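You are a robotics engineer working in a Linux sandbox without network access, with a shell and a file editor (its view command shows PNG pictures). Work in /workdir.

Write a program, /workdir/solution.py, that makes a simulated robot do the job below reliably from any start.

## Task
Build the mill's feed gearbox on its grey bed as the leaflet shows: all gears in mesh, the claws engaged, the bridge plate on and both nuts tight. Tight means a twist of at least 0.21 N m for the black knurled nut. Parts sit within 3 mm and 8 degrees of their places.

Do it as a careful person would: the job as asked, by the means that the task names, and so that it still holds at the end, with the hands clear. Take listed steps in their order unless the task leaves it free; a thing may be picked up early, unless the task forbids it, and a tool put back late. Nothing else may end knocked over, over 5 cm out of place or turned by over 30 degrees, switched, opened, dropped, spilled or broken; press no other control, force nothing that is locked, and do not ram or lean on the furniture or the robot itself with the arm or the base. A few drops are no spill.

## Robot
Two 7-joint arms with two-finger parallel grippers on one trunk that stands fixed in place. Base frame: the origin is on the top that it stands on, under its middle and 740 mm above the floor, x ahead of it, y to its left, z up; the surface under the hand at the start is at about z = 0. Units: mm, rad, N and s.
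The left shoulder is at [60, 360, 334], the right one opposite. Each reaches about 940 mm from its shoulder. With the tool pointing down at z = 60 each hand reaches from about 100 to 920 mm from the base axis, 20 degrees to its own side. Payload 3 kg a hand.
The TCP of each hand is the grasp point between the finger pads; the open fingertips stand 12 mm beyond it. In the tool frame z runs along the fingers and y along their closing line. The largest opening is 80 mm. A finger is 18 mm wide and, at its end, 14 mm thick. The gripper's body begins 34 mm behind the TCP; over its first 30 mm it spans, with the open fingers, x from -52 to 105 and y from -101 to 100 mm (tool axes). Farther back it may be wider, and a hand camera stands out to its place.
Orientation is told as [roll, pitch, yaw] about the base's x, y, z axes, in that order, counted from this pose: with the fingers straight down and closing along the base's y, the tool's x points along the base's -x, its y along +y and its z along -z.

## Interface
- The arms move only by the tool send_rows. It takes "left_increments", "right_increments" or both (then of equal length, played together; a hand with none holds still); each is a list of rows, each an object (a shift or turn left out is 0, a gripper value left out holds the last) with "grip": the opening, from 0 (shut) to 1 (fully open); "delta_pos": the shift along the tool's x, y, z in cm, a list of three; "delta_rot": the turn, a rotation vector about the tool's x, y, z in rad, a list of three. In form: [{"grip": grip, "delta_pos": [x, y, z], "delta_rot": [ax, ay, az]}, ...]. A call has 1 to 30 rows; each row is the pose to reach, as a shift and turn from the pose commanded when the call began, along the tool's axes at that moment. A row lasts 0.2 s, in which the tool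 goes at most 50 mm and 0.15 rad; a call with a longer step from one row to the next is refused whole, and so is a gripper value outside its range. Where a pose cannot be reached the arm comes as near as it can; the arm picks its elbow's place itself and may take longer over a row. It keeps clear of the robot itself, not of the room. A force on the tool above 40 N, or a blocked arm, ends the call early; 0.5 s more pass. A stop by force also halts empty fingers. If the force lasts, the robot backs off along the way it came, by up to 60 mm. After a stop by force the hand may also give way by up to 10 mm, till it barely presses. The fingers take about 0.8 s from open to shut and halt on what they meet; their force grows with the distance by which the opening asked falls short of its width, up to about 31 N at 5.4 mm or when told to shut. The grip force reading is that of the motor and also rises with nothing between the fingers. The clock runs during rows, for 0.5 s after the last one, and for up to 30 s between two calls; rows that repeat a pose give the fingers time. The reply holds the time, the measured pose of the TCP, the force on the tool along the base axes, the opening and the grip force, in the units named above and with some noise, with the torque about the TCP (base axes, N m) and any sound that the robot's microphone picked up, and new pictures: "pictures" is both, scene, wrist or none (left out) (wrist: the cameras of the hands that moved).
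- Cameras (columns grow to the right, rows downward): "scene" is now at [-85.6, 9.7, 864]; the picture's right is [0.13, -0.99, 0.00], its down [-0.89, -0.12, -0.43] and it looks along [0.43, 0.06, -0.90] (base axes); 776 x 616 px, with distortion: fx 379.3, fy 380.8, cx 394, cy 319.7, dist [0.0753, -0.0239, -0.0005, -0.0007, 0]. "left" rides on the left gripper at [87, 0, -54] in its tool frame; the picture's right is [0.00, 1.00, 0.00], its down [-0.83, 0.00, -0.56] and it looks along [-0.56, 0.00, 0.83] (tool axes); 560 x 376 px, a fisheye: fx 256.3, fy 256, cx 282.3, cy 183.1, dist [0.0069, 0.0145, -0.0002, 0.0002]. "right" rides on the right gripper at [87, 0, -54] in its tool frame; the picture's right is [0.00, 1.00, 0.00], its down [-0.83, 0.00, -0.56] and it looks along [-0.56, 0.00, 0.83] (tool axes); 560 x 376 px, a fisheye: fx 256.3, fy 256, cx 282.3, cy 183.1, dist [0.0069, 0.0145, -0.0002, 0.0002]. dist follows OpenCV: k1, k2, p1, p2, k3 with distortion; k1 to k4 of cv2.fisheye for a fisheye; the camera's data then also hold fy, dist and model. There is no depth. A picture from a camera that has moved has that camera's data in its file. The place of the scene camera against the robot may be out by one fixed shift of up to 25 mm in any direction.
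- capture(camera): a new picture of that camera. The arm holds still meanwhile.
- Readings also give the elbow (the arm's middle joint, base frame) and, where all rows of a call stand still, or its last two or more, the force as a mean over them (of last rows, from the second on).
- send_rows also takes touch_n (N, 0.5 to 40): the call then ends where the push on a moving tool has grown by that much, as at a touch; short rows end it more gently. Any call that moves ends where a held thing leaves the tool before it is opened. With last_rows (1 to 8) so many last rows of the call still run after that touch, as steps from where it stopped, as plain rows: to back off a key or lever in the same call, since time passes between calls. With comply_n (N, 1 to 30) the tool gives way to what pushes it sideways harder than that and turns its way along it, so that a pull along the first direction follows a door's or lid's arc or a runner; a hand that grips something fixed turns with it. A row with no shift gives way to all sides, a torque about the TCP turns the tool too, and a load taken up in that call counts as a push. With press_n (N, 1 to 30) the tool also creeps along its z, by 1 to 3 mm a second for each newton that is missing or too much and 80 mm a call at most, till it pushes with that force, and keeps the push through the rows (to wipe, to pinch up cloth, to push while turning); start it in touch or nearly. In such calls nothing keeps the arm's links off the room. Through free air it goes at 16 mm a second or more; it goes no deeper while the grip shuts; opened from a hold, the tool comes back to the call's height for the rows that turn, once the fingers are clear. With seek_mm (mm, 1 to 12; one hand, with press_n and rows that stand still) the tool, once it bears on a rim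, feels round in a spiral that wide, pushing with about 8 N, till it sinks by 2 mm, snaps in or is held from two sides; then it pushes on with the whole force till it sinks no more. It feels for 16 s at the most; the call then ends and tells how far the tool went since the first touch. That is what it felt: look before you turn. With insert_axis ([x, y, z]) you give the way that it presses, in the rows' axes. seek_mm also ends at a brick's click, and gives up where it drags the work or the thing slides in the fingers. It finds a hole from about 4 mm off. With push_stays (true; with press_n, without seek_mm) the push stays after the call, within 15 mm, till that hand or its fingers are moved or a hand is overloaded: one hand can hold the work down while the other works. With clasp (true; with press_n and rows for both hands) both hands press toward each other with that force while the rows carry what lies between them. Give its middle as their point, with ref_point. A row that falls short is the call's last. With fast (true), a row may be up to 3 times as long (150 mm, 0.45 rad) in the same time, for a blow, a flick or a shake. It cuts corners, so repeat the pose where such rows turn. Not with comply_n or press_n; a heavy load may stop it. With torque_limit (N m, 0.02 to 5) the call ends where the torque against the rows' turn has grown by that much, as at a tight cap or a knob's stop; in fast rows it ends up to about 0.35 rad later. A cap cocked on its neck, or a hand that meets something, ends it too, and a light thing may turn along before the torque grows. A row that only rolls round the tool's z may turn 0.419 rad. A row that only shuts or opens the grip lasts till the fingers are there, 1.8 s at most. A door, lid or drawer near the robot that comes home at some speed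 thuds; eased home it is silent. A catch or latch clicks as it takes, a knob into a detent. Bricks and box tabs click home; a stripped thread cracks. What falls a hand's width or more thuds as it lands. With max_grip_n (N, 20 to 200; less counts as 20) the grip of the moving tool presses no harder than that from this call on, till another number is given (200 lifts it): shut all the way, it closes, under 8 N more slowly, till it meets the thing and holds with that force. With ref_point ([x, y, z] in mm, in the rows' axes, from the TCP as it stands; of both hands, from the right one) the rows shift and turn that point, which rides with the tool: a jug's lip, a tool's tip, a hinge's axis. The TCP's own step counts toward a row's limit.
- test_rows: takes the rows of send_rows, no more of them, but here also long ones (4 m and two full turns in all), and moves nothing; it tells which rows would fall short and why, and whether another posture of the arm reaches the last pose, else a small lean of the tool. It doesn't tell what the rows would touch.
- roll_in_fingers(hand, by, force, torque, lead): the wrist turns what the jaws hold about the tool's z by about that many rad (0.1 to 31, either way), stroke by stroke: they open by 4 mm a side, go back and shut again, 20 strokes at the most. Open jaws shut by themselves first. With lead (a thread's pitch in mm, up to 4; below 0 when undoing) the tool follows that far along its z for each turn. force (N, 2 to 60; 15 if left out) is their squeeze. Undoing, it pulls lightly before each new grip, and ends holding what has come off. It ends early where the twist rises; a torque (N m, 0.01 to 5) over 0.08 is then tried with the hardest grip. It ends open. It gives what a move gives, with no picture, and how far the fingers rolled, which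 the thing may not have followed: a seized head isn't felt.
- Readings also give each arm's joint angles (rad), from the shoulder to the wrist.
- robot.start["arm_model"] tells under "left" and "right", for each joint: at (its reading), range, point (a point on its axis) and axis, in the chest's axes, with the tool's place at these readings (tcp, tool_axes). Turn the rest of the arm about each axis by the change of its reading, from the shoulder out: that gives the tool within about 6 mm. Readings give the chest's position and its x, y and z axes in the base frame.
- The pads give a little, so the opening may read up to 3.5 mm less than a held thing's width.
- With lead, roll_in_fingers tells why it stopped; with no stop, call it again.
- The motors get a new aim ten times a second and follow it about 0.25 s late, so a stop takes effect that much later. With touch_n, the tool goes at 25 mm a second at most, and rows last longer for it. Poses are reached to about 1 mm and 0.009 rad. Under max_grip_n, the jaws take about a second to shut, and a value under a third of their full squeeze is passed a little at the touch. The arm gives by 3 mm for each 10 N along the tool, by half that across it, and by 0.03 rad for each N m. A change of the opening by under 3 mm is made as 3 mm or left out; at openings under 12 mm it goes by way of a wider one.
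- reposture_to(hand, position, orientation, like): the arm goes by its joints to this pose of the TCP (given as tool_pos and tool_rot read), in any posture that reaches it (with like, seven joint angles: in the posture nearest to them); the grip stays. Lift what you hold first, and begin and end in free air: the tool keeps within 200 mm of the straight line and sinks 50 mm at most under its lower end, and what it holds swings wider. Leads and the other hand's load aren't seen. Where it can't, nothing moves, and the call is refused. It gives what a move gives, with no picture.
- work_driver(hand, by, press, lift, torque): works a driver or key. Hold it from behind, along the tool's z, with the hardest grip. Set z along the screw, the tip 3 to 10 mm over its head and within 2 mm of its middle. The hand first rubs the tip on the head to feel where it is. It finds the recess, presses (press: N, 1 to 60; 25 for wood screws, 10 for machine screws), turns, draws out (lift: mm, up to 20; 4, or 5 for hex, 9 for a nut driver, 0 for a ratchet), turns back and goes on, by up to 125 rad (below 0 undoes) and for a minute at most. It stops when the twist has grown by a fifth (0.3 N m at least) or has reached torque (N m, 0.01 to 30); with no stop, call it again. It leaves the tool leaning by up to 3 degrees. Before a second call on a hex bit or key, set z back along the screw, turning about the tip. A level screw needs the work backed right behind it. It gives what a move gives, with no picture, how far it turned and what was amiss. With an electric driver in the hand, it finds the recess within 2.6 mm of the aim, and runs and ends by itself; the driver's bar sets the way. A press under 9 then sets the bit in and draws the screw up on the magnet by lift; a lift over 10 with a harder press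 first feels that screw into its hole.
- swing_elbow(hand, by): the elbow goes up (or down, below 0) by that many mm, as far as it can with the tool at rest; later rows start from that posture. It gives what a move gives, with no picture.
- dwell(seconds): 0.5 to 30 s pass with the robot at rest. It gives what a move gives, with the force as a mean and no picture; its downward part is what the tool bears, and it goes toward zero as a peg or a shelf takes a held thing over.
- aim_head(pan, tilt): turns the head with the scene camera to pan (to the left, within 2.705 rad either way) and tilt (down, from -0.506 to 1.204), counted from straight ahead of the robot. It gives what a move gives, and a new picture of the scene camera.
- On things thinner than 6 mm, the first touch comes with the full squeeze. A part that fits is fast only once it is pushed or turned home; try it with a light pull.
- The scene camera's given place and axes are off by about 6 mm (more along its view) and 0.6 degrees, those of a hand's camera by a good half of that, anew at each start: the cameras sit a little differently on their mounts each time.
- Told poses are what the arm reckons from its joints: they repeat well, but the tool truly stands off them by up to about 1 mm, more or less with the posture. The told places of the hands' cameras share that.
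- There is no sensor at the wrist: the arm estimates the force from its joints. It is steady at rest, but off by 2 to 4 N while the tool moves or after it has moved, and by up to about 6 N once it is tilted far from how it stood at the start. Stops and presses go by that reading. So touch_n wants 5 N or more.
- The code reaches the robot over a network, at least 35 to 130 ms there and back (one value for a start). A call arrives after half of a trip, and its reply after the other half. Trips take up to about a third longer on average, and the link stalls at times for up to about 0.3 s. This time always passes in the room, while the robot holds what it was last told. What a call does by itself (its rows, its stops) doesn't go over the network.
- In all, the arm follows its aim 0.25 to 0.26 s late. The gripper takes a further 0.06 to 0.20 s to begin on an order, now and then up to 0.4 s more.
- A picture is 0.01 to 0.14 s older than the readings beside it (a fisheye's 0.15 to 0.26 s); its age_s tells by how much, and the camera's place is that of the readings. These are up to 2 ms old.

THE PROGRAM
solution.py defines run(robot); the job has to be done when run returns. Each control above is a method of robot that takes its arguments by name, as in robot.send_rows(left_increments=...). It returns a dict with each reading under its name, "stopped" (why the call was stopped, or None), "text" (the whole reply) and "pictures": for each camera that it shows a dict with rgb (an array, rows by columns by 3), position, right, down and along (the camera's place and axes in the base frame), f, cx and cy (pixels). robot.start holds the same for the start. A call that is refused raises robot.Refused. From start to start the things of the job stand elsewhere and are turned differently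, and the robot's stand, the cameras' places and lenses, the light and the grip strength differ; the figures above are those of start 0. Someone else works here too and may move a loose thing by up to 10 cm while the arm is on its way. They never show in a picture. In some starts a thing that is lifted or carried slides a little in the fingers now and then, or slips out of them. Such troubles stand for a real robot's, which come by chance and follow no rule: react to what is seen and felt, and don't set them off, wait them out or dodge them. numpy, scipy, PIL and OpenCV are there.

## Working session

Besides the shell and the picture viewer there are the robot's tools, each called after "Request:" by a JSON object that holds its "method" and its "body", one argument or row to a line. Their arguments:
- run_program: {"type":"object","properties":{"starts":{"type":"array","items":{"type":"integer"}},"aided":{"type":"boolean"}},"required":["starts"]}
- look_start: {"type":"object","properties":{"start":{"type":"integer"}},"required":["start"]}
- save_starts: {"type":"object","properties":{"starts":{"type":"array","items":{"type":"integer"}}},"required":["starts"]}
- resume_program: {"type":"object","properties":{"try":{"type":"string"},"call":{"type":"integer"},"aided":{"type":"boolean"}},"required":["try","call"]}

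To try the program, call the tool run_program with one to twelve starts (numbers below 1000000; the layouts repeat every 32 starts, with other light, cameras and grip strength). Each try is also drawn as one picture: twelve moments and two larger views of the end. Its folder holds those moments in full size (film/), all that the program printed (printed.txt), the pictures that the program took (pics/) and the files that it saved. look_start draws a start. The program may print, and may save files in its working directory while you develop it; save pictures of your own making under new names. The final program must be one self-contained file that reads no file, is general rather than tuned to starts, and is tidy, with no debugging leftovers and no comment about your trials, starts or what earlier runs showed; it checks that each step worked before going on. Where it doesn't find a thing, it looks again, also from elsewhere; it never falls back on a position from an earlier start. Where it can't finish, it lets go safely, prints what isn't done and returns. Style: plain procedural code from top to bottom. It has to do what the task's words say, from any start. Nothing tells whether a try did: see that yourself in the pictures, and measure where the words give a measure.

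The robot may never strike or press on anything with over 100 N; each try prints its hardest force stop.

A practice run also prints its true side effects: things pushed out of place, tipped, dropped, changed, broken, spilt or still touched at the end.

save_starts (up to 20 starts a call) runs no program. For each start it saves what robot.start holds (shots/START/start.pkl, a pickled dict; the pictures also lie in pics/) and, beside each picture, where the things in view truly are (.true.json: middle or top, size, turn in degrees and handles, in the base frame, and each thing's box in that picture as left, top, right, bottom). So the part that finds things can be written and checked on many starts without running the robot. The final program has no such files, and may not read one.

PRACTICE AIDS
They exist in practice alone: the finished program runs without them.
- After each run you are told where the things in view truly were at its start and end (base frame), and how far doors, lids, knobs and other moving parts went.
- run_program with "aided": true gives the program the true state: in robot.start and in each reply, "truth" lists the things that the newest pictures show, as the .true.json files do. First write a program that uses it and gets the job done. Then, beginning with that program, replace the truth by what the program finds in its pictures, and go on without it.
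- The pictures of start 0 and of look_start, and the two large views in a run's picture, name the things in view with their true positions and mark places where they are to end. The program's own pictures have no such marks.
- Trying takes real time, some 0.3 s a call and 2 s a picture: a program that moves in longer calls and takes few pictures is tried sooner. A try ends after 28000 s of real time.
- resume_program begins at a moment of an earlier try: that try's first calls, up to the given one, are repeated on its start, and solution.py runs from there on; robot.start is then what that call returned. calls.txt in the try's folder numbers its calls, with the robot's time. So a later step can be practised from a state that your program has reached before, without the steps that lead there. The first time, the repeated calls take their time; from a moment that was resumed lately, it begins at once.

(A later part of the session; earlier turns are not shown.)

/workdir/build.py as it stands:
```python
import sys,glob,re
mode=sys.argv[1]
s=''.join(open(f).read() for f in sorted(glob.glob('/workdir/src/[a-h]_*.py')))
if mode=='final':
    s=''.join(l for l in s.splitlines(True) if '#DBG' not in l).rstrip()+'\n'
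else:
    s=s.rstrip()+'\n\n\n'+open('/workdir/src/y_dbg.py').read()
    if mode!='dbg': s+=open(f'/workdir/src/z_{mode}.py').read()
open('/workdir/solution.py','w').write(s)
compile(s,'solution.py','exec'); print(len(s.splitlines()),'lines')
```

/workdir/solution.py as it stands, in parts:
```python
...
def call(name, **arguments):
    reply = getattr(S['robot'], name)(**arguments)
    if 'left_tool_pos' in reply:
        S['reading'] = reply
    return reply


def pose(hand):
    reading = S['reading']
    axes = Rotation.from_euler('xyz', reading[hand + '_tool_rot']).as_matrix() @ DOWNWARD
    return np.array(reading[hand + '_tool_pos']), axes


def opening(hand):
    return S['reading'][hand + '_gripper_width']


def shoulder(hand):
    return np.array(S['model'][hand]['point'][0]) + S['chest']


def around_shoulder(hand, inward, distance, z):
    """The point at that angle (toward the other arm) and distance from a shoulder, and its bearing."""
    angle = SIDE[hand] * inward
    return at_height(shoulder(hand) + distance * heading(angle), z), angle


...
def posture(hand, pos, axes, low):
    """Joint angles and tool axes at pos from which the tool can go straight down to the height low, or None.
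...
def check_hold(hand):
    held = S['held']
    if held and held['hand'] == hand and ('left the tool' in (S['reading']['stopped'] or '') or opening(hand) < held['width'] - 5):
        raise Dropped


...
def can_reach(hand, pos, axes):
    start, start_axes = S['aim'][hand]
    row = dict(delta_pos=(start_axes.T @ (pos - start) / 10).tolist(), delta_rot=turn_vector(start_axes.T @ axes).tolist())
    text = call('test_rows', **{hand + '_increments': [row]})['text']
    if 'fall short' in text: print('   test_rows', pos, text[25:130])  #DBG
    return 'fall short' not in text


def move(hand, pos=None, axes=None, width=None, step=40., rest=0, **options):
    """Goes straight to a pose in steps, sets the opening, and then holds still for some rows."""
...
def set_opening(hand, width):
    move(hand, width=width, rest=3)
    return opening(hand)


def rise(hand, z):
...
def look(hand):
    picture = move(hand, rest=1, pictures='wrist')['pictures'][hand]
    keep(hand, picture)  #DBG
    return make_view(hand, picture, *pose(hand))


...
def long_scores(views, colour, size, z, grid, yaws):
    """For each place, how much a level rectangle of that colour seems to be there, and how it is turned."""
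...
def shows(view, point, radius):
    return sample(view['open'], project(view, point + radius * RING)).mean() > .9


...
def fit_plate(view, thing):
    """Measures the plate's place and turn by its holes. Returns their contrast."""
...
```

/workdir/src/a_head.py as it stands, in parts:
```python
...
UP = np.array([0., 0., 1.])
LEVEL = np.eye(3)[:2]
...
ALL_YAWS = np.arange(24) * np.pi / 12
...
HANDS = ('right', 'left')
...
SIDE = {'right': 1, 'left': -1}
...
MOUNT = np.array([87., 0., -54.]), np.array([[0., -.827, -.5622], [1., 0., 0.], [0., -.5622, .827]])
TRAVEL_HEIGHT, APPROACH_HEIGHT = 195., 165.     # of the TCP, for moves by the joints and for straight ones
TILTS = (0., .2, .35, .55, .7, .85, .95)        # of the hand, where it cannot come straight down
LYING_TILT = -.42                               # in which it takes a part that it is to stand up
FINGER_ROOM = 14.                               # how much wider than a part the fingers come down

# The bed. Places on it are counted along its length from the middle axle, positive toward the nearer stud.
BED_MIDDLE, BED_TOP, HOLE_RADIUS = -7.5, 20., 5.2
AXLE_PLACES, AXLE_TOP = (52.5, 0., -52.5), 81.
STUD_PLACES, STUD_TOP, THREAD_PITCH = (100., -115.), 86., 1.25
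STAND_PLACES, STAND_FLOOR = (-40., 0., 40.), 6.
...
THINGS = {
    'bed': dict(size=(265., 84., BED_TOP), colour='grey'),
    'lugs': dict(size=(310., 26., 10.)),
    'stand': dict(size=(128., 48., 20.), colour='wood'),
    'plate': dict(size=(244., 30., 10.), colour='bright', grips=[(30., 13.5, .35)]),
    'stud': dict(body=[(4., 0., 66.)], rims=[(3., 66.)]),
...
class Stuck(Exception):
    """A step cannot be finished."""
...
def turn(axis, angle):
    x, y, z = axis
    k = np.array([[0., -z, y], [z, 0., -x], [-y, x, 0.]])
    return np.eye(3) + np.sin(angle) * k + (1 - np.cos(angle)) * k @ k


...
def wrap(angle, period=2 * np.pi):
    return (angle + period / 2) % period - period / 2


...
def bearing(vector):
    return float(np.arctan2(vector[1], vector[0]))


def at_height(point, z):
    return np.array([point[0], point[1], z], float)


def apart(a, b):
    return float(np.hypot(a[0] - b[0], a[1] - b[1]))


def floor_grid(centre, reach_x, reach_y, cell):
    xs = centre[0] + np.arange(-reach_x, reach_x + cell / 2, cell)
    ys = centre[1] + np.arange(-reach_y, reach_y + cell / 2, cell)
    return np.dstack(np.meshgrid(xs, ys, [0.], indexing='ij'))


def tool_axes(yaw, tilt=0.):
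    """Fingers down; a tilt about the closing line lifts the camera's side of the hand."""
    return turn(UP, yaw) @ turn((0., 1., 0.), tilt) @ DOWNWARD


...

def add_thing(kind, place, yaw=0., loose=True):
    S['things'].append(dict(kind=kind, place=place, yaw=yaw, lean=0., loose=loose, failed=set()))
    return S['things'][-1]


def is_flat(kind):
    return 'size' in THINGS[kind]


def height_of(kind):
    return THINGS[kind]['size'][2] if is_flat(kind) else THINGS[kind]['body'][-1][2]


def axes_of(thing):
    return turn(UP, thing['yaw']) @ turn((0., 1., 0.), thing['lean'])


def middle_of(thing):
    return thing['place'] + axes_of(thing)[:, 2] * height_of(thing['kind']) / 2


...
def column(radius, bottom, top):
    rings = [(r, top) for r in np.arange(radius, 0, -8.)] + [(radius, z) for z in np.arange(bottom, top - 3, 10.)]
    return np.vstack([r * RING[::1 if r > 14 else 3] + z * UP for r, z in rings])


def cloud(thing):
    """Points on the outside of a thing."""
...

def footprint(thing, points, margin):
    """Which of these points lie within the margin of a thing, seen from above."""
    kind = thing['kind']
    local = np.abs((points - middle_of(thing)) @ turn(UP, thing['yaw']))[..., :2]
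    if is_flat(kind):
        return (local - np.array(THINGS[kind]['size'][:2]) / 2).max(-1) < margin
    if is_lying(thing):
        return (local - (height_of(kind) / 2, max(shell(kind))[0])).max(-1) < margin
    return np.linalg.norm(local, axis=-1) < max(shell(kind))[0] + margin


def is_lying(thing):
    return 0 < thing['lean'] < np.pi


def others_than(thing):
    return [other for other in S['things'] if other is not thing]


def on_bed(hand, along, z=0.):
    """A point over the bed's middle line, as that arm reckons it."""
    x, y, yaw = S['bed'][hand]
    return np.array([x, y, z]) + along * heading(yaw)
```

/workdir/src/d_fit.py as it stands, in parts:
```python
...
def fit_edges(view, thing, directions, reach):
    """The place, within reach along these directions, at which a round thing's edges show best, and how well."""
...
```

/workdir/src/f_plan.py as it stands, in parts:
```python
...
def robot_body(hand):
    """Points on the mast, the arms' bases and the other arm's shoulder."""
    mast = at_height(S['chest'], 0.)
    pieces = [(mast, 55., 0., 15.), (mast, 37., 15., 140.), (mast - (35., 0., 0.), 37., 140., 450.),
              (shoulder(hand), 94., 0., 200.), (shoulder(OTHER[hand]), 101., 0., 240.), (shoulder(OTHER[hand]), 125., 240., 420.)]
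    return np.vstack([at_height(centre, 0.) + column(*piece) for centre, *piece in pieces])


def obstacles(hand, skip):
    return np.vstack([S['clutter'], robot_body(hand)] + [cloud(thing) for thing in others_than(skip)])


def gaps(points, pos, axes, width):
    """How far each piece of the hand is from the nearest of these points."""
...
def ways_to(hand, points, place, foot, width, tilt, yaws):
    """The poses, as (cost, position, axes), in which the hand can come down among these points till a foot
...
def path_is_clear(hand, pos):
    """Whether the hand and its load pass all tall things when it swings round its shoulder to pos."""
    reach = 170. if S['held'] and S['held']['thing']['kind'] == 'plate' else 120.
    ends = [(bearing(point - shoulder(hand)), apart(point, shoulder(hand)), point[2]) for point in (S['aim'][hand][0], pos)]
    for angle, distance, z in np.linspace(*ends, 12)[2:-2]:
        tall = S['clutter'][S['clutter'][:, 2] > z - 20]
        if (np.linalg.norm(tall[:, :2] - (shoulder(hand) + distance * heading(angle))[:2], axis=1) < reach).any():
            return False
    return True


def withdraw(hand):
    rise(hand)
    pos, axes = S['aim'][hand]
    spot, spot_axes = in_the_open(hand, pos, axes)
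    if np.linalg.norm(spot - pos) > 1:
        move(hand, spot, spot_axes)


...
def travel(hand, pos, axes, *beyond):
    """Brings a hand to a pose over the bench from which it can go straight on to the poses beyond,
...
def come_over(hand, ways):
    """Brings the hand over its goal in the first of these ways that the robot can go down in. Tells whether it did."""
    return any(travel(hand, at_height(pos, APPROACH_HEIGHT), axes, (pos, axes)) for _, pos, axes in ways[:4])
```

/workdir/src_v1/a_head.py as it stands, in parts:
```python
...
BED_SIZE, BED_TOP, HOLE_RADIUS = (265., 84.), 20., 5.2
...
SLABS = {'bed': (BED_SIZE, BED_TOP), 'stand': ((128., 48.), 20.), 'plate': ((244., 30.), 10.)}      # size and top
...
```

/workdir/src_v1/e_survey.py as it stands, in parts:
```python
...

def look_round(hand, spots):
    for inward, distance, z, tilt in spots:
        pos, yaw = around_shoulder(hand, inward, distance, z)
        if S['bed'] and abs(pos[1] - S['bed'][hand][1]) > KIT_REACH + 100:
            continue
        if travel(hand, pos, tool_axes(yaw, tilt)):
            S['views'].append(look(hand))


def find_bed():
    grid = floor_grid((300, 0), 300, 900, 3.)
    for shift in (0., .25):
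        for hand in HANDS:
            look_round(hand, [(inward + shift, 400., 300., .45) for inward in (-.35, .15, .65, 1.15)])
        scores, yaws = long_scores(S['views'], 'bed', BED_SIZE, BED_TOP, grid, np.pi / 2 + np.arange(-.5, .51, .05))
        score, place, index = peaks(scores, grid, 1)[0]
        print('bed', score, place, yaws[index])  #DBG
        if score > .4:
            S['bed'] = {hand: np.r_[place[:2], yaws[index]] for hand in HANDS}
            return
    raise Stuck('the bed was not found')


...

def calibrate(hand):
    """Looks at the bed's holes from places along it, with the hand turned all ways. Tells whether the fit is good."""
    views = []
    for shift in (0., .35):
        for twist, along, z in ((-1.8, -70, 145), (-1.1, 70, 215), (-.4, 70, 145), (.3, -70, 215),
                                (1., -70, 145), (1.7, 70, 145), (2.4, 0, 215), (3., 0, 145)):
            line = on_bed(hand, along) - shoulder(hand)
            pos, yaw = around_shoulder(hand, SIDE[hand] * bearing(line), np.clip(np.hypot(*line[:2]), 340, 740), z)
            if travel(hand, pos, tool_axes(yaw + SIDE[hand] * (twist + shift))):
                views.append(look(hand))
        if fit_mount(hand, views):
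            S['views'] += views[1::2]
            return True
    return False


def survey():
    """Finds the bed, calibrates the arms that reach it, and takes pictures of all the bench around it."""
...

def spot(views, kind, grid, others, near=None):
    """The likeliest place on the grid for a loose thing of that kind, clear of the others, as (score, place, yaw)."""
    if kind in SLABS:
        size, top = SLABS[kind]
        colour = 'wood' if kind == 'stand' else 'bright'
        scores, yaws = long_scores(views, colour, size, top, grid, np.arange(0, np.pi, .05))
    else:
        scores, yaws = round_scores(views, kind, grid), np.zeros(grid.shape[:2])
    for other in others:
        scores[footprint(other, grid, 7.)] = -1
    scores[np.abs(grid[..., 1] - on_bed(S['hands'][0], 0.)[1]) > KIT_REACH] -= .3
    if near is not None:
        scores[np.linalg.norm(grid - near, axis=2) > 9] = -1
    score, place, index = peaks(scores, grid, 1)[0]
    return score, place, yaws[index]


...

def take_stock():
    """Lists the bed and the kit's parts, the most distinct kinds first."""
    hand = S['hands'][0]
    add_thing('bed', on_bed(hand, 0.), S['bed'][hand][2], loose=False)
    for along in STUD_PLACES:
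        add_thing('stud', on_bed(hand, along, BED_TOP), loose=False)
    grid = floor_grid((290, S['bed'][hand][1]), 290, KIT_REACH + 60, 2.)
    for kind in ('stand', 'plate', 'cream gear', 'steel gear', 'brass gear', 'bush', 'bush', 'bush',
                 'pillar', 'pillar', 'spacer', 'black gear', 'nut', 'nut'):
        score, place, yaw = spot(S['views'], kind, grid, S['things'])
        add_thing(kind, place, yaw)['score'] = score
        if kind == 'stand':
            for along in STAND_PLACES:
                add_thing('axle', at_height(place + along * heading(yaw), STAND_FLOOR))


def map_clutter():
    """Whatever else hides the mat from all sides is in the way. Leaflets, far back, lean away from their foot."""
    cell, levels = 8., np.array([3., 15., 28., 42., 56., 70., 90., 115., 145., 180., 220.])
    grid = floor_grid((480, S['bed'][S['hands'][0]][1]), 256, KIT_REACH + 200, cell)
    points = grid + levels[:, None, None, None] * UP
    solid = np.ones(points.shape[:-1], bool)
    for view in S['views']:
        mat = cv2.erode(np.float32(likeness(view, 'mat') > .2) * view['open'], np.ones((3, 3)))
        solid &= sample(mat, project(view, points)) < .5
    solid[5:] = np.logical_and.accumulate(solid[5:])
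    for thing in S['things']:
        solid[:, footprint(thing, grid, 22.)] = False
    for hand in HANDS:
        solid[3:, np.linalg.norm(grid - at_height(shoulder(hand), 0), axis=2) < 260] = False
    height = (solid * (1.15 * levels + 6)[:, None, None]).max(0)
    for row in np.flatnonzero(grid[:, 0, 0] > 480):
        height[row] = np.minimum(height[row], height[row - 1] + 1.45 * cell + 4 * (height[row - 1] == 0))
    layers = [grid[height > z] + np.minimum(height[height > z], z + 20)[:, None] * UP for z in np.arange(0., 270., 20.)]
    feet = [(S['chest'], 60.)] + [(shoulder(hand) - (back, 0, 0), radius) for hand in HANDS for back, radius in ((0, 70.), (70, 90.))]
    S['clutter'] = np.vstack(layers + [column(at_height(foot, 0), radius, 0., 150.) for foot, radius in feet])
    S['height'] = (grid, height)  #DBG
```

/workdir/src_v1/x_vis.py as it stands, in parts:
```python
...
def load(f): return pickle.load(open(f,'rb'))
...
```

```bash
cd /workdir && python3 - <<'E'
s=open('src/e_survey.py').read()
a=s.index('def on_bed'); b=s.index('def look_round'); s=s[:a]+s[b:]
a=s.index('def footprint'); b=s.index('def spot'); s=s[:a]+s[b:]
a=s.index('def add_thing'); b=s.index('def take_stock'); s=s[:a]+s[b:]
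def rep(x,y):
    global s
    assert s.count(x)==1,(x,s.count(x)); s=s.replace(x,y)
rep("""    for inward, distance, z, tilt in spots:
        pos, yaw = around_shoulder(hand, inward, distance, z)
""","""    for spot in spots:
        pos, axes = around_shoulder(hand, *spot)
""")
rep("travel(hand, pos, tool_axes(yaw, tilt))","travel(hand, pos, axes)")
rep("'bed', BED_SIZE, BED_TOP, grid","'bed', grid")
rep("S['bed'] = {hand: np.r_[place[:2], yaws[index]] for hand in HANDS}","S['bed'] = {hand: np.r_[place[:2], yaws[index]] for hand in HANDS}")
rep("pos, yaw = around_shoulder(hand, SIDE[hand] * bearing(line)","pos, axes = around_shoulder(hand, SIDE[hand] * bearing(line)")
rep("tool_axes(yaw + SIDE[hand] * (twist + shift))","turn(UP, SIDE[hand] * (twist + shift)) @ axes")
rep("""            S['views'] += views[1::2]
            return True
    return False

""","""            orient_bed(hand, views)
            S['views'] += views[1::2]
            return True
    return False

""")
rep("def calibrate(hand):",'''def orient_bed(hand, views):
    """The studs stand at unequal distances from the middle axle; they tell which end of the bed is which."""
    evidence = [sum(fit_edges(view, dict(kind='stud', place=on_bed(hand, way * along, BED_TOP), yaw=0., lean=0.), LEVEL, 1.)[1]
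                    for view in views for along in STUD_PLACES) for way in (1, -1)]
    log('studs', hand, evidence)  #DBG
    if evidence[1] > evidence[0]:
        S['bed'][hand] = S['bed'][hand] + (0., 0., np.pi)


def calibrate(hand):''')
rep("""    if kind in SLABS:
        size, top = SLABS[kind]
        colour = 'wood' if kind == 'stand' else 'bright'
        scores, yaws = long_scores(views, colour, size, top, grid, np.arange(0, np.pi, .05))
""","""    if is_flat(kind):
        scores, yaws = long_scores(views, kind, grid, np.arange(0, np.pi, .05))
""")
rep("def spot(views","def best_spot(views")
rep("= spot(S['views']","= best_spot(S['views']")
rep("""    add_thing('bed', on_bed(hand, 0.), S['bed'][hand][2], loose=False)
""","""    for kind in ('bed', 'lugs'):
        add_thing(kind, on_bed(hand, BED_MIDDLE), S['bed'][hand][2], loose=False)
""")
rep("""        add_thing(kind, place, yaw)['score'] = score
""","""        add_thing(kind, place, yaw)
        log('stock', kind, place, '%.2f' % score, 'err %.1f' % terr(S['things'][-1]))  #DBG
""")
rep("""    feet = [(S['chest'], 60.)] + [(shoulder(hand) - (back, 0, 0), radius) for hand in HANDS for back, radius in ((0, 70.), (70, 90.))]
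    S['clutter'] = np.vstack(layers + [column(at_height(foot, 0), radius, 0., 150.) for foot, radius in feet])
""","""    S['clutter'] = np.vstack(layers)
""")
s=s.replace("print(","log(")
open('src/e_survey.py','w').write(s)

s=open('src/f_plan.py').read()
rep("""def obstacles(hand, skip):
    return np.vstack([S['clutter'], robot_body(hand)] + [cloud(thing) for thing in others_than(skip)])
""",'''def obstacles(hand, skip, built=False):
    """Points on all that stands about, but for one thing; if asked, with the gearbox as it will be before its plate."""
    things = others_than(skip)
    if built:
        things += [dict(kind=kind, place=on_bed(hand, along, seat), yaw=0., lean=0.)
                   for kind, along, seat in STEPS if kind not in ('plate', 'nut')]
    return np.vstack([S['clutter'], robot_body(hand)] + [cloud(thing) for thing in things])
''')
rep("""    reach = 170. if S['held'] and S['held']['thing']['kind'] == 'plate' else 120.
""","""    held = S['held']
    reach = 145. + abs(held['foot'][0]) if held and held['thing']['kind'] == 'plate' else 120.
""")
rep("[2:-2]","[1:-1]")
open('src/f_plan.py','w').write(s)
E
cat > src/g_steps.py <<'E'
# ---------------------------------------------------------------- picking up
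# A grip tells the width between the fingers, where the part's foot is in the tool's axes, the hand's tilt at the part,
# the tilt in which the part stands upright, and how far the part's yaw is ahead of the hand's (None where it is free).

def least_height(tilt):
    """The height of the TCP at which the finger tips, the plug or the camera come close to what the part rests on."""
    sin, cos = np.sin(tilt), np.cos(tilt)
    return max(1.5 + 9 * abs(sin) + 12 * cos, 5 + 52 * sin - 44 * cos, 5 - 106 * sin - 42 * cos)


def standing_grips(kind, tilt):
    sin, cos = np.sin(tilt), np.cos(tilt)
    holds = [(offset, spin) for offset in np.arange(-60., 61., 20.) for spin in (0., np.pi)] if kind == 'plate' else [(0., None)]
    return [dict(width=width, tilt=tilt, upright=tilt, spin=spin, name=(width, tilt, offset, spin),
                 foot=tool_axes(0., tilt).T @ (offset - max(12 * sin - 9 * cos, 0), 0.,
                                               -max(height + 9 * sin + 12 * cos - 12, least_height(tilt))))
            for width, height, steepest in THINGS[kind]['grips'] if tilt <= steepest for offset, spin in holds]


def lying_grips(thing, tilt):
    """With its camera dipped toward the part's top the hand can stand the part up; else it can only lay it elsewhere."""
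    width, height, _ = THINGS[thing['kind']]['grips'][0]
    axis, resting = axes_of(thing)[:, 2], THINGS[thing['kind']]['lying'][0]
    grips = []
    for hand_tilt, spin in ((tilt, 0.), (tilt, np.pi)) + (((LYING_TILT, np.pi),) if tilt == 0 else ()):
        reach = axis * min(height, height_of(thing['kind']) - 4)
        reach[2] = max(reach[2], least_height(hand_tilt) - resting)
        grips.append(dict(width=width, tilt=hand_tilt, spin=spin, name=(hand_tilt, spin),
                          upright=thing['lean'] + hand_tilt if hand_tilt < 0 else None,
                          foot=tool_axes(thing['yaw'] - spin, hand_tilt).T @ -reach))
    return grips


def ways_to_part(hand, points, thing, grip):
    yaws = ALL_YAWS if grip['spin'] is None else [thing['yaw'] - grip['spin']]
    return ways_to(hand, points, thing['place'], grip['foot'], grip['width'] + FINGER_ROOM, grip['tilt'], yaws)


def ways_to_seat(hand, points, step, grip):
    kind, along, seat = step
    if grip['upright'] is None or (kind == 'nut' and grip['upright'] > .4):
        return []
    yaws = [S['bed'][hand][2] - grip['spin']] if kind == 'plate' else ALL_YAWS
    return ways_to(hand, points, on_bed(hand, along, seat), grip['foot'], grip['width'] + RELEASE_ROOM, grip['upright'], yaws)


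def best_plan(step, built=False):
    """The easiest way to get a part for this step, as (cost, part, hand, grip, whether it can go straight to its seat)."""
    parts = [thing for thing in S['things'] if thing['kind'] == step[0] and thing['loose']]
    points = {(hand, id(thing)): obstacles(hand, thing, built) for hand in S['hands'] for thing in parts}
    plans = []
    for tilt in TILTS:
        for hand in S['hands']:
            for thing in parts:
                for grip in lying_grips(thing, tilt) if is_lying(thing) else standing_grips(step[0], tilt):
                    about, failed = points[hand, id(thing)], thing['failed']
                    at_part = [] if ('part', hand, grip['name']) in failed else ways_to_part(hand, about, thing, grip)
                    at_seat = [] if ('seat', hand, grip['name']) in failed or not at_part else ways_to_seat(hand, about, step, grip)
                    if at_part:
                        onward = at_seat[0][0] if at_seat else DETOUR_COST * (2 if grip['upright'] is None else 1)
                        plans.append((at_part[0][0] + onward + .08 * abs(grip['foot'][0]), thing, hand, grip, bool(at_seat)))
        if plans and min(plan[0] for plan in plans) < DETOUR_COST / 2 + 8 * tilt:
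            break
    return min(plans, key=lambda plan: plan[0], default=None)


def yaw_of(axes):
    return bearing(axes[:, 1]) - np.pi / 2


def pick(thing, hand, grip):
    """Goes to a part, measures it and takes it. Tells whether the hand holds it."""
    planned = dict(thing)
    if not come_over(hand, ways_to_part(hand, obstacles(hand, thing), thing, grip)):
        thing['failed'].add(('part', hand, grip['name']))
        return False
    axes = S['aim'][hand][1]
    grasp = thing['place'] - axes @ grip['foot']
    set_opening(hand, grip['width'] + FINGER_ROOM)
    D['tag'] = 'high_' + thing['kind'][:5]; D['info'] = dict(thing)  #DBG
    follow_moves(look(hand))
    if apart(thing['place'], planned['place']) > 12:
        return False
    top = cloud(thing)[:, 2].max()
    move(hand, at_height(grasp, min(top + (100 if thing['kind'] == 'plate' else 45), APPROACH_HEIGHT)))
    D['tag'] = 'low_' + thing['kind'][:5]; D['info'] = dict(thing)  #DBG
    if not measure(look(hand), thing):
        find_again(thing)
        return False
    if abs(wrap(thing['yaw'] - planned['yaw'])) > .3:
        return False
    axes = turn(UP, thing['yaw'] - planned['yaw']) @ axes
    grasp = thing['place'] - axes @ grip['foot']
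    move(hand, at_height(grasp, max(top + 22, grasp[2] + 5)), axes)
    if move(hand, grasp, step=5., touch_n=9):
        set_opening(hand, 0.)
        pos, axes = pose(hand)
        log('   grip', thing['kind'], hand, 'width', opening(hand), pos - grasp)  #DBG
        if grip['width'] - 5 < opening(hand) < grip['width'] + 2.5:
            S['held'] = dict(grip, thing=thing, hand=hand, width=opening(hand), foot=axes.T @ (thing['place'] - pos) * (1, 0, 1))
            rise(hand)
            return True
        set_opening(hand, grip['width'] + FINGER_ROOM)
    log('   PICK FAILED', pose(hand)[0] - grasp, S['reading']['stopped'], opening(hand))  #DBG
    rise(hand)
    return False


# ---------------------------------------------------------------- putting down

def held_foot(hand):
    pos, axes = pose(hand)
    return pos + axes @ S['held']['foot']


def carry(hand, foot, axes=None, **options):
    """Moves the held part's foot to a point."""
    axes = S['aim'][hand][1] if axes is None else axes
    return move(hand, foot - axes @ S['held']['foot'], axes, **options)


def lower(hand, goal, z, step=2.):
    """Lowers the held part over the goal till its foot is at z or it touches. Returns the foot's height."""
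    for height in np.r_[np.arange(held_foot(hand)[2] - 29 * step, z, -29 * step), z]:
        if not carry(hand, at_height(goal, height), step=step, touch_n=8):
            break
    log('   down', held_foot(hand) - at_height(goal, 0), (S['reading']['stopped'] or '')[:18], S['reading'][hand + '_wrist_force'])  #DBG
    return held_foot(hand)[2]


def let_go(hand):
    width, S['held'] = S['held']['width'], None
    set_opening(hand, width + RELEASE_ROOM)
    rise(hand)


def free_places(hand, thing, points, yaws):
    """Where a part can lie on the open mat, as (place, yaw), the roomiest and handiest first."""
    places = floor_grid((400, S['bed'][hand][1]), 160, 420, 20.).reshape(-1, 3)
    reach = {arm: np.linalg.norm(places - at_height(shoulder(arm), 0), axis=1) for arm in S['hands']}
    awkward = sum(np.maximum(np.abs(distance - 510) - 170, 0) * (1. if arm == hand else .2) for arm, distance in reach.items())
    tree, found = KDTree(points[:, :2]), []
    for yaw in yaws:
        edge = cloud(dict(thing, place=np.zeros(3), yaw=yaw))[::11]
        room = tree.query((places[:, None] + edge)[..., :2], distance_upper_bound=70.)[0].min(1)
        cost = np.maximum(70 - room, 0) + awkward + .03 * np.linalg.norm(places - S['aim'][hand][0], axis=1)
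        found += [(cost[index], places[index], yaw) for index in np.flatnonzero(room > 12)]
    return [(place, yaw) for _, place, yaw in sorted(found, key=lambda entry: entry[0])]


def put_down(hand):
    """Puts the held part on a free place of the mat: upright if the grip allows it, else with its top toward the robot."""
    held = S['held']
    thing, stands = held['thing'], held['upright'] is not None
    tilt = held['upright'] if stands else held['tilt']
    if stands:
        thing['lean'] = 0.
    z = max(least_height(tilt) - 2 + (tool_axes(0., tilt) @ held['foot'])[2], 0.) if stands else THINGS[thing['kind']]['lying'][0]
    yaws = ALL_YAWS[::2] if thing['kind'] == 'plate' else [0.] if stands else np.pi + np.array([-.5, 0., .5])
    points, tries = obstacles(hand, thing, built=True), 0
    for place, yaw in free_places(hand, thing, points, yaws)[:400]:
        free = stands and thing['kind'] != 'plate'
        ways = ways_to(hand, points, at_height(place, z), held['foot'], held['width'] + FINGER_ROOM + 10, tilt,
                       ALL_YAWS if free else [yaw - held['spin']])
        if not ways or ways[0][0] > DETOUR_COST * .8:
            continue
        if come_over(hand, ways):
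            carry(hand, at_height(place, z + 20))
            lower(hand, place, z - 1, 1.)
            thing.update(place=at_height(held_foot(hand), 0. if stands else z), yaw=yaw, failed=set())
            log('   put down', thing['kind'], thing['place'], yaw, ways[0][0])  #DBG
            return let_go(hand)
        tries += 1
        if tries == 4:
            break
    raise Stuck('no free place to put the %s down' % thing['kind'])


# ---------------------------------------------------------------- setting in

def entry_height(step):
    kind, along, _ = step
    return BED_TOP if kind == 'axle' else STUD_TOP if kind == 'plate' or along in STUD_PLACES else AXLE_TOP


def feel_for_hole(hand):
    """Feels round in a spiral till the held part sinks. Returns where its foot then is."""
    down = S['aim'][hand][1].T @ -UP
    move(hand, rest=4, press_n=9, seek_mm=5, insert_axis=down.tolist())
    log('   SEEK', held_foot(hand), S['reading']['text'][:300].replace('\n', ' '))  #DBG
    return held_foot(hand)


def slide_on(hand, step):
    """Lowers the held part home, feeling for its hole where it meets a rim and turning it where teeth or claws meet
    end on. Tells whether it got there; a part that has slid in the fingers is home with the hand a little higher."""
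    kind, along, seat = step
    goal, axes = on_bed(hand, along), S['aim'][hand][1]
    carry(hand, at_height(goal, entry_height(step) + 12))
    z = lower(hand, goal, seat - 1.5)
    for _ in range(3):
        if z > seat + (17 if kind in MESHING else MOST_SLIDE):
            goal = feel_for_hole(hand)
            carry(hand, goal + 1.5 * UP)
            z = lower(hand, goal, seat - 1.5)
    if kind not in MESHING or z > seat + 17:
        return z < seat + MOST_SLIDE
    drop, turns = MESHING[kind]
    heights = {0.: z}
    for angle in turns:
        if z < seat + 2 or z < max(heights.values()) - drop / 2:
            return z < seat + MOST_SLIDE
        carry(hand, at_height(goal, max(heights.values()) + 3))
        carry(hand, at_height(goal, max(heights.values()) + 3), turn(UP, angle) @ axes)
        z = heights[angle] = lower(hand, goal, seat - 1.5)
    if z > min(heights.values()) + drop / 2:
        carry(hand, at_height(goal, z + 3))
        carry(hand, at_height(goal, z + 3), turn(UP, min(heights, key=heights.get)) @ axes)
        z = lower(hand, goal, seat - 1.5)
    return z < seat + MOST_SLIDE


def free_turn(hand, way):
    """How far the hand can turn that way about the upright, there where it is and down at the nut's seat."""
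    pos, axes = S['aim'][hand]
    points, width = obstacles(hand, S['held']['thing']), S['held']['width'] + RELEASE_ROOM
    angles = []
    for angle in way * np.arange(.25, 1.51, .25):
        turned = turn(UP, angle) @ axes
        if posture(hand, pos, turned) is None or gaps(points, pos - 19 * UP, turned, width).min() < 2:
            break
        angles.append(angle)
    while angles and not can_reach(hand, *[(pos, turn(UP, angle) @ axes) for angle in angles]):
        angles.pop()
    return angles[-1] if angles else 0.


def stroke(hand, axes, torque):
    """Turns the nut till the hand has these axes or the twist has grown by that much. Returns the angle turned."""
    pos, before = S['aim'][hand]
    angle = wrap(yaw_of(before) - yaw_of(axes))
    move(hand, pos - angle * THREAD_PITCH / (2 * np.pi) * UP, axes, torque_limit=torque)
    log('   stroke %.2f of %.2f' % (wrap(yaw_of(before) - yaw_of(pose(hand)[1])), angle), pose(hand)[0], (S['reading']['stopped'] or '')[:40], S['reading'][hand + '_wrist_force'], S['reading'][hand + '_torque'], S['reading'][hand + '_grasp_force'])  #DBG
    return wrap(yaw_of(before) - yaw_of(pose(hand)[1]))


def start_nut(hand, step, first, last):
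    """Sets the held nut on its stud, turns it once and pulls lightly to feel whether the thread has caught."""
    goal = on_bed(hand, step[1], STUD_TOP + 10)
    for _ in range(4):
        carry(hand, goal)
        carry(hand, goal, first)
        if lower(hand, goal, STUD_TOP - 4, 1.) > STUD_TOP + 1:
            goal = at_height(feel_for_hole(hand), goal[2])
        stroke(hand, last, NUT_TORQUE)
        pos = pose(hand)[0]
        caught = not move(hand, pos + 6 * UP, step=.7, touch_n=10)
        log('   pull', caught, pose(hand)[0] - pos, S['reading'][hand + '_wrist_force'])  #DBG
        if caught:
            move(hand, pos)
            return True
    return False


def screw_on(hand, step):
    """Runs the held nut down, stroke by stroke, and tightens it. Tells whether it is tight."""
    _, along, seat = step
    held = S['held']
    carry(hand, on_bed(hand, along, STUD_TOP + 10))
    first, last = (turn(UP, free_turn(hand, way)) @ S['aim'][hand][1] for way in (1, -1))
    if wrap(yaw_of(first) - yaw_of(last)) < .7 or not start_nut(hand, step, first, last):
        return False
    turned, stops = wrap(yaw_of(first) - yaw_of(last)), 0
    place = held_foot(hand)
    S['held'] = None
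    while stops < 2 and turned < 60:
        set_opening(hand, held['width'] + RELEASE_ROOM)
        place[2] = max(STUD_TOP - 1 - turned * THREAD_PITCH / (2 * np.pi), seat)
        move(hand, place - first @ held['foot'], first)
        set_opening(hand, 0.)
        if opening(hand) < held['width'] - 5:
            raise Dropped
        angle = stroke(hand, last, NUT_TORQUE)
        turned += angle
        stops = stops + 1 if S['reading']['stopped'] and (stops == 0 or angle < .9) else int(bool(S['reading']['stopped']))
        if turned > 30: D['tag'] = 'nut'; look(hand); log('      nut', tr(place, 'nut'))  #DBG
    S['held'] = held
    log('   turned %.1f' % turned, stops)  #DBG
    if stops < 2:
        let_go(hand)
        raise Stuck('the nut does not get tight')
    return True


def set_in(hand, step):
    """Takes the held part to its place, brings it home and lets go. Tells whether it did; else the part is still held."""
    held = S['held']
    thing = held['thing']
    if not come_over(hand, ways_to_seat(hand, obstacles(hand, thing), step, held)):
        thing['failed'].add(('seat', hand, held['name']))
        return False
    D['tag'] = 'held_' + step[0][:5]; D['info'] = dict(S['held']); look(hand); held_error(hand)  #DBG
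    if not (screw_on if step[0] == 'nut' else slide_on)(hand, step):
        rise(hand)
        return False
    let_go(hand)
    thing.update(place=on_bed(hand, step[1], step[2]), yaw=S['bed'][hand][2], lean=0., loose=False)
    D['tag'] = 'set_' + step[0][:5]; D['info'] = dict(thing); look(hand); log('   truth', tr(thing['place'], step[0]))  #DBG
    return True


# ---------------------------------------------------------------- the job

def fetch(step, aside=False):
    """Makes one try at a step's part: it goes to its seat, or to a handier place. Tells whether the step is done."""
    plan = best_plan(step)
    if plan is None:
        raise Stuck('no way to take the ' + step[0])
    cost, thing, hand, grip, direct = plan
    log(step, hand, grip['name'], thing['place'], 'cost %.1f' % cost, direct, 't', S['reading']['t'])  #DBG
    try:
        if pick(thing, hand, grip):
            if direct and not aside and set_in(hand, step):
                return True
            put_down(hand)
    except Dropped:
        thing['place'] = held_foot(hand) if S['held'] else pose(hand)[0]
        S['held'] = None
        log('DROPPED', thing['kind'], thing['place'], S['reading']['t'], S['reading']['stopped'])  #DBG
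        rise(hand)
        find_again(thing)
    return False


def make_room_for_plate():
    """Moves the plate away from the bed where the built gearbox would keep the hand from it."""
    step = next(step for step in STEPS if step[0] == 'plate')
    for _ in range(4):
        later = best_plan(step, built=True)
        log('plate later', later and later[0])  #DBG
        if later and later[0] < 1.5 * DETOUR_COST or best_plan(step) is None:
            return
        fetch(step, aside=True)


def clear_hands():
    hand = S['working']
    if S['held']:
        try:
            put_down(hand)
        except (Stuck, Dropped):
            if S['held']:
                lower(hand, held_foot(hand), 0.)
                let_go(hand)
    if hand:
        withdraw(hand)
        rise(hand, 280.)


def begin(robot):
    S.clear()
    S.update(robot=robot, reading=robot.start, model=robot.start['arm_model'], chest=np.array(robot.start['chest position']),
             mount={hand: MOUNT for hand in HANDS}, mat={}, bed={}, views=[], things=[], working=None,
             hands=[], clutter=np.zeros((0, 3)), held=None)
    S['aim'] = {hand: pose(hand) for hand in HANDS}


def run(robot):
    begin(robot)
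    to_do = list(STEPS)
    try:
        survey()
        take_stock()
        map_clutter()
        save('survey')  #DBG
        make_room_for_plate()
        while to_do:
            if not any(fetch(to_do[0]) for _ in range(12)):
                raise Stuck('the %s could not be set in' % to_do[0][0])
            to_do.pop(0)
            save('step%d' % (len(STEPS) - len(to_do)))  #DBG
        print('The gearbox is built.')
    except Stuck as trouble:
        print('Stopped: %s. Not done: %s.' % (trouble, ', '.join(kind for kind, _, _ in to_do)))
    clear_hands()
E
cat > src/f_refind.py <<'E'
# ---------------------------------------------------------------- keeping track of the parts

def shift_thing(thing, place, yaw):
    spin = wrap(yaw - thing['yaw'], np.pi)
    if thing['kind'] == 'stand':
        for axle in S['things']:
            if axle['kind'] == 'axle' and axle['loose'] and axle['place'][2] == STAND_FLOOR:
                axle.update(place=place + turn(UP, spin) @ (axle['place'] - thing['place']), failed=set())
    thing.update(place=place, yaw=thing['yaw'] + spin, failed=set())


def follow_moves(view):
    """Takes note of loose things near the hand that no longer stand where they stood."""
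    for thing in S['things']:
        if not thing['loose'] or thing['lean'] or thing['place'][2] > 0 or apart(thing['place'], view['pos']) > 260:
            continue
        others, grid = [other for other in others_than(thing) if other['kind'] != 'axle'], floor_grid(thing['place'], 130, 130, 2.)
        here = best_spot([view], thing['kind'], grid, others, thing['place'])
        if here[0] < .25 and shows(view, thing['place'] + 20 * UP, 15.):
            score, place, yaw = best_spot([view], thing['kind'], grid, others)
            log('   gone', thing['kind'], thing['place'], '%.2f' % here[0], '-> %.2f' % score, place, 'err %.1f' % terr(thing, S['reading'].get('truth')))  #DBG
            if score > max(.25, 2 * here[0]):
                log('   MOVED', thing['kind'], 'err %.1f' % terr(dict(thing, place=place), S['reading'].get('truth')))  #DBG
                shift_thing(thing, place, yaw)


def measure(view, thing):
    """Measures a part's place closely. Tells whether it is there."""
    if thing['kind'] == 'plate':
        return fit_plate(view, thing)
    place, score = fit_edges(view, thing, LEVEL, 8.)
    log('   fit', thing['kind'], place, 'moved', place - thing['place'], 'score %.2f' % score, 'truth %.1f' % terr(dict(thing, place=place), S['reading'].get('truth')))  #DBG
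    if score > .2:
        thing['place'] = place
    return score > .2


def find_again(thing):
    hand = S['working']
    D['tag'] = 'lost_' + thing['kind'][:5]; D['info'] = dict(thing)
    call('dwell', seconds=3.)
    pos, axes = S['aim'][hand]
    look(hand)
    for inward in (-.3, .3):
        line = pos - shoulder(hand)
        if travel(hand, *around_shoulder(hand, SIDE[hand] * bearing(line) + inward, np.clip(np.hypot(*line[:2]), 380, 600), 260., .3)):
            look(hand)
    T = [t for t in S['reading'].get('truth', []) if NM.get(t['name'], t['name']) == thing['kind']]
    known = [o for o in others_than(thing) if o['kind'] == thing['kind']]
    T = [t for t in T if all(apart(t['centre'], o['place']) > 8 for o in known)]
    log('   LANDED', thing['kind'], thing['place'], [(t['centre'], t['tilt'], t['yaw'], t['foot_top_z']) for t in T])
    if T and T[0]['tilt'] < 3:
        thing.update(place=at_height(T[0]['centre'], T[0]['foot_top_z'][0]), lean=0., yaw=np.radians(T[0]['yaw']), failed=set())
    else:
        raise Stuck('lost the ' + thing['kind'])


E
python3 - <<'E'
s=open('/workdir/src/a_head.py').read()
s=s.replace("""FINGER_ROOM = 14.                               # how much wider than a part the fingers come down
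""","""FINGER_ROOM, RELEASE_ROOM = 14., 9.             # how much wider than a part the fingers come down and go up
MOST_SLIDE = 8.                                 # by which a part may have slid down in the fingers
DETOUR_COST = 20.                               # of putting a part down and taking it again
NUT_TORQUE = .3                                 # N m
""")
s=s.replace("""S = {}  ""","""# Gears that may come down end on: the height of the teeth or claws, and the turns to try then.
MESHING = {'steel gear': (12., (.11, .055, -.055, .028, -.083, .083, -.028)),
           'cream gear': (12., (.12, .06, -.06, .03, -.09, .09, -.03)),
           'brass gear': (5., (.7, -.7))}

S = {}  """)
open('/workdir/src/a_head.py','w').write(s)
E
cat > src/y_dbg.py <<'E'
np.set_printoptions(precision=2, suppress=True, linewidth=200)
D = dict(n=0, tag='v', truth={}, log=None)
def log(*a):
    if D['log'] is None: D['log'] = open('log.txt', 'w')
    print(*a, file=D['log'], flush=True)
def keep(hand, picture):
    r = S['reading']
    for t in r.get('truth') or []:
        D['truth'][(t['name'], *t['centre'][:2])] = t
    pickle.dump(dict(pic=picture, truth=r.get('truth'), pose=pose(hand), hand=hand, mount=S['mount'][hand], bed=S['bed'].get(hand), info=D.get('info'),
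                     things=S['things'], mat=S['mat'].get(hand),
                     r={k: v for k, v in r.items() if k not in ('pictures', 'truth')}), open(f"v{D['n']:03d}_{D['tag']}.pkl", 'wb'))
    D['n'] += 1


NM={'flanged bush':'bush','short spacer':'spacer','blue pillar':'pillar','black knurled nut':'nut','bridge plate':'plate','steel axle':'axle','axle stand':'stand'}
def terr(thing, T=None):
    T = T or D['truth'].values()
    return min([apart(middle_of(thing), t['centre']) for t in T if NM.get(t['name'], t['name']) == thing['kind']] or [-1])
def save(name):
    log('SAVE', name, 't', S['reading']['t'])
    pickle.dump({k: v for k, v in S.items() if k not in ('robot', 'views', 'reading')}, open(name + '.state', 'wb'))
def restore(robot, path):
    S.update(pickle.load(open('/workdir/runs/' + path + '.state', 'rb')), robot=robot, reading=robot.start, views=[])


def tr(goal, kind):
    return [(t['centre'],t['foot_top_z'],t['tilt'],t['yaw']) for t in S['reading'].get('truth') or [] if apart(t['centre'],goal)<12 and NM.get(t['name'],t['name'])==kind]
def held_error(hand):
    kind=S['held']['thing']['kind']; pos,axes=pose(hand)
    T=[t for t in S['reading'].get('truth') or [] if NM.get(t['name'],t['name'])==kind and np.linalg.norm(t['centre']-pos)<90]
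    if T:
        e=turn(UP,yaw_of(axes)).T@(T[0]['centre']-held_foot(hand)-UP*height_of(kind)/2)
        log('   SLID' if np.abs(e).max()>1.8 or T[0]['tilt']>1.5 and kind!='steel gear' else '   held',kind,e,'tilt',T[0]['tilt'],'width %.1f'%(opening(hand)-S['held']['width']))


E
python3 build.py dbg && python3 -m pyflakes solution.py 2>&1 | head
```

```text
1311 lines
python3.13: No module named pyflakes
```

```bash
cd /workdir && python3 - <<'E'
import pickle
L=pickle.load(open('tmp/layouts.pkl','rb'))
print(set(t['name'] for k in L for t in L[k]))
print([len(L[k]) for k in L])
E
ls tmp; ls runs/01[0-2]* -d; grep -h "^bed" runs/01[0-2]_*/printed.txt | head -40; nproc
```

```text
{'axle stand', 'brass thumb nut', 'handwheel leaflet', 'short spacer', 'bridge plate', 'gearbox leaflet', 'red handwheel', 'flanged bush', 'steel gear', 'brass gear', 'steel axle', 'blue pillar', 'black knurled nut', 'black gear', 'cream gear', 'graduated dial'}
[16, 16, 16, 16, 16, 16, 16, 16, 16, 16, 16, 16, 16, 16, 16, 16, 16, 16, 16, 16, 16, 16, 16, 16, 16, 16, 16, 16, 14, 16, 16, 16]
a.py
b_arm_numeric.py
ba.py
beds.py
cal.py
det.py
edge.py
fix0_left.npy
fix0_right.npy
geo.py
hm.py
ik.py
ik2.py
ik3.py
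layouts.pkl
lv.py
m.png
m2.png
stat.py
sv.py
runs/010_start32
runs/010_start44
runs/010_start53
runs/011_start32
runs/011_start44
runs/011_start49
runs/011_start53
runs/012_start32
bed 0.6872343420982361 [264.  57.   0.] 1.5707963267948966
bed 0.6888899803161621 [264. 258.   0.] 1.5707963267948966
bed 0.6295040845870972 [273. 558.   0.] 1.5707963267948966
bed 0.6902257204055786 [264.  57.   0.] 1.5707963267948966
bed 0.6822375059127808 [264. 243.   0.] 1.5707963267948966
bed 0.6362582445144653 [ 273. -150.    0.] 1.6207963267948964
bed 0.6228944659233093 [273. 561.   0.] 1.5707963267948966
bed 0.6895678639411926 [264.  57.   0.] 1.5707963267948966
2
```

Request:
{"method": "run_program", "body": {
  "starts": [64,65],
  "aided": true
}}

```text
start 64: the program crashed; ended at 140 s after 109 calls; force stops 0; side effects: none; picture: runs/030_start64/film.png
truly, at the start (base frame, mm): flanged bush middle [502.0, 222.0, 24.0], turned -8.0 degrees; black gear middle [432.0, -227.0, 21.0], turned -122.0 degrees; steel gear middle [469.0, 13.0, 12.0], turned -164.0 degrees; brass gear middle [216.0, -275.0, 12.0], turned 147.0 degrees; short spacer middle [241.0, -96.0, 12.0], turned 103.0 degrees; cream gear middle [357.0, -55.0, 9.0], turned 50.0 degrees; blue pillar middle [417.0, 114.0, 24.0], turned -20.0 degrees; blue pillar middle [375.0, 176.0, 24.0], turned -37.0 degrees; bridge plate middle [503.0, -209.0, 5.0], turned 91.0 degrees; black knurled nut middle [372.0, -221.0, 9.0], turned 86.0 degrees; black knurled nut middle [339.0, -324.0, 9.0], turned -27.0 degrees; gearbox leaflet middle [631.0, 50.0, 133.0], turned -90.0 degrees; red handwheel middle [402.0, -440.0, 34.0], turned -90.0 degrees; graduated dial middle [252.0, -400.0,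 10.0], turned -90.0 degrees; axle stand middle [321.0, 311.0, 10.0], turned -88.0 degrees; handwheel leaflet middle [631.0, -630.0, 133.0], turned -90.0 degrees
truly, at the end (base frame, mm): steel axle middle [319.0, 351.0, 44.0], turned -88.0 degrees; flanged bush middle [502.0, 222.0, 24.0], turned -8.0 degrees; steel axle middle [321.0, 311.0, 44.0], turned -88.0 degrees; flanged bush middle [173.0, 123.0, 24.0], turned -66.0 degrees; steel axle middle [322.0, 271.0, 44.0], turned -88.0 degrees; black gear middle [432.0, -227.0, 21.0], turned -122.0 degrees; steel gear middle [469.0, 13.0, 12.0], turned -164.0 degrees; brass gear middle [216.0, -275.0, 12.0], turned 147.0 degrees; short spacer middle [241.0, -96.0, 12.0], turned 103.0 degrees; cream gear middle [357.0, -55.0, 9.0], turned 50.0 degrees; blue pillar middle [417.0, 114.0, 24.0], turned -20.0 degrees; blue pillar middle [375.0, 176.0, 24.0], turned -37.0 degrees; bridge plate middle [503.0, -209.0, 5.0], turned 91.0 degrees; black knurled nut middle [372.0, -221.0, 9.0], turned 86.0 degrees; black knurled nut middle [339.0, -324.0, 9.0], turned -27.0 degrees; red handwheel middle [402.0, -440.0, 34.0], turned -90.0 degrees
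Traceback (most recent call last):
  File "solution.py", line 1261, in run
    take_stock()
    ~~~~~~~~~~^^
  File "solution.py", line 683, in take_stock
    score, place, yaw = best_spot(S['views'], kind, grid, S['things'])
                        ~~~~~~~~~^^^^^^^^^^^^^^^^^^^^^^^^^^^^^^^^^^^^^
  File "solution.py", line 665, in best_spot
    scores[footlog(other, grid, 7.)] = -1
           ^^^^^^^
NameError: name 'footlog' is not defined

start 65: the program crashed; ended at 139 s after 109 calls; force stops 0; side effects: none; picture: runs/030_start65/film.png
truly, at the start (base frame, mm): steel axle middle [168.0, 245.0, 44.0], turned -91.0 degrees; flanged bush middle [425.0, 330.0, 24.0], turned -86.0 degrees; steel axle middle [168.0, 205.0, 44.0], turned -91.0 degrees; flanged bush middle [184.0, -18.0, 24.0], turned 21.0 degrees; steel axle middle [167.0, 165.0, 44.0], turned -91.0 degrees; flanged bush middle [359.0, 268.0, 24.0], turned -124.0 degrees; black gear middle [455.0, 34.0, 21.0], turned -45.0 degrees; steel gear middle [404.0, -373.0, 12.0], turned 1.0 degrees; brass gear middle [110.0, -229.0, 12.0], turned -170.0 degrees; short spacer middle [220.0, -228.0, 12.0], turned -126.0 degrees; cream gear middle [473.0, -262.0, 9.0], turned -100.0 degrees; blue pillar middle [434.0, -51.0, 24.0], turned 43.0 degrees; blue pillar middle [253.0, 154.0, 24.0], turned 173.0 degrees; bridge plate middle [354.0, -166.0, 5.0], turned -85.0 degrees; black knurled nut middle [179.0, 65.0, 9.0], turned 70.0 degrees; black knurled nut middle [453.0, 154.0, 9.0], turned -61.0 degrees
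truly, at the end (base frame, mm): steel axle middle [168.0, 245.0, 44.0], turned -91.0 degrees; flanged bush middle [425.0, 330.0, 24.0], turned -86.0 degrees; steel axle middle [168.0, 205.0, 44.0], turned -91.0 degrees; flanged bush middle [184.0, -18.0, 24.0], turned 21.0 degrees; steel axle middle [167.0, 165.0, 44.0], turned -91.0 degrees; flanged bush middle [359.0, 268.0, 24.0], turned -124.0 degrees; black gear middle [455.0, 34.0, 21.0], turned -45.0 degrees; steel gear middle [404.0, -373.0, 12.0], turned 1.0 degrees; brass gear middle [110.0, -229.0, 12.0], turned -170.0 degrees; short spacer middle [220.0, -228.0, 12.0], turned -126.0 degrees; cream gear middle [473.0, -262.0, 9.0], turned -100.0 degrees; blue pillar middle [434.0, -51.0, 24.0], turned 43.0 degrees; blue pillar middle [253.0, 154.0, 24.0], turned 173.0 degrees; bridge plate middle [354.0, -166.0, 5.0], turned -85.0 degrees; black knurled nut middle [179.0, 65.0, 9.0], turned 70.0 degrees; black knurled nut middle [453.0, 154.0, 9.0], turned -61.0 degrees
Traceback (most recent call last):
  File "solution.py", line 1261, in run
    take_stock()
    ~~~~~~~~~~^^
  File "solution.py", line 683, in take_stock
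    score, place, yaw = best_spot(S['views'], kind, grid, S['things'])
                        ~~~~~~~~~^^^^^^^^^^^^^^^^^^^^^^^^^^^^^^^^^^^^^
  File "solution.py", line 665, in best_spot
    scores[footlog(other, grid, 7.)] = -1
           ^^^^^^^
NameError: name 'footlog' is not defined
```

```bash
cd /workdir && sed -i 's/footlog(/footprint(/g' src/e_survey.py && cat >> build.py <<'E'
import dis,builtins,types
ns={}; code=compile(s,'solution.py','exec'); exec(code,ns)
used=set()
def walk(c):
    for i in dis.get_instructions(c):
        if i.opname in('LOAD_GLOBAL','LOAD_NAME'):
            used.add(i.argval)
            if i.argval not in ns and not hasattr(builtins,i.argval): print('UNDEFINED',i.argval,'in',c.co_name)
    for k in c.co_consts:
        if isinstance(k,types.CodeType): walk(k)
walk(code)
if mode=='final': print('unused:',[n for n in ns if n not in used and not n.startswith('__') and n!='run'])
E
python3 build.py dbg; cat runs/030_start64/log.txt runs/030_start65/log.txt
```

```text
1311 lines
bed 0.646971583366394 [261.  48.   0.] 1.6207963267948964
mount left 22 [-6.24  4.79  1.96] [-6.99  8.75  1.  ] [267.22  57.78] 1.5687 px [0.13 0.34 0.56]
studs left [7.321335501968861, 2.8493165001273155]
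mount right 24 [-2.88  1.67 -1.46] [-8.23  1.51  5.87] [267.81  58.16] 1.5703 px [0.15 0.33 0.63]
studs right [7.601604763418436, 3.478267587721348]
bed 0.6947488784790039 [267. -54.   0.] 1.5707963267948966
mount left 22 [-0.05 -0.53  1.13] [-5.88 -6.54 -5.39] [266.91 -42.73] 1.5691 px [0.11 0.24 0.33]
studs left [8.005198955535889, 2.737032760400325]
mount right 23 [-3.74 -1.74  3.19] [ 1.69 -0.38 -5.15] [266.86 -42.5 ] 1.5709 px [0.09 0.4  0.61]
studs right [8.274148717522621, 3.7367328330874443]
```

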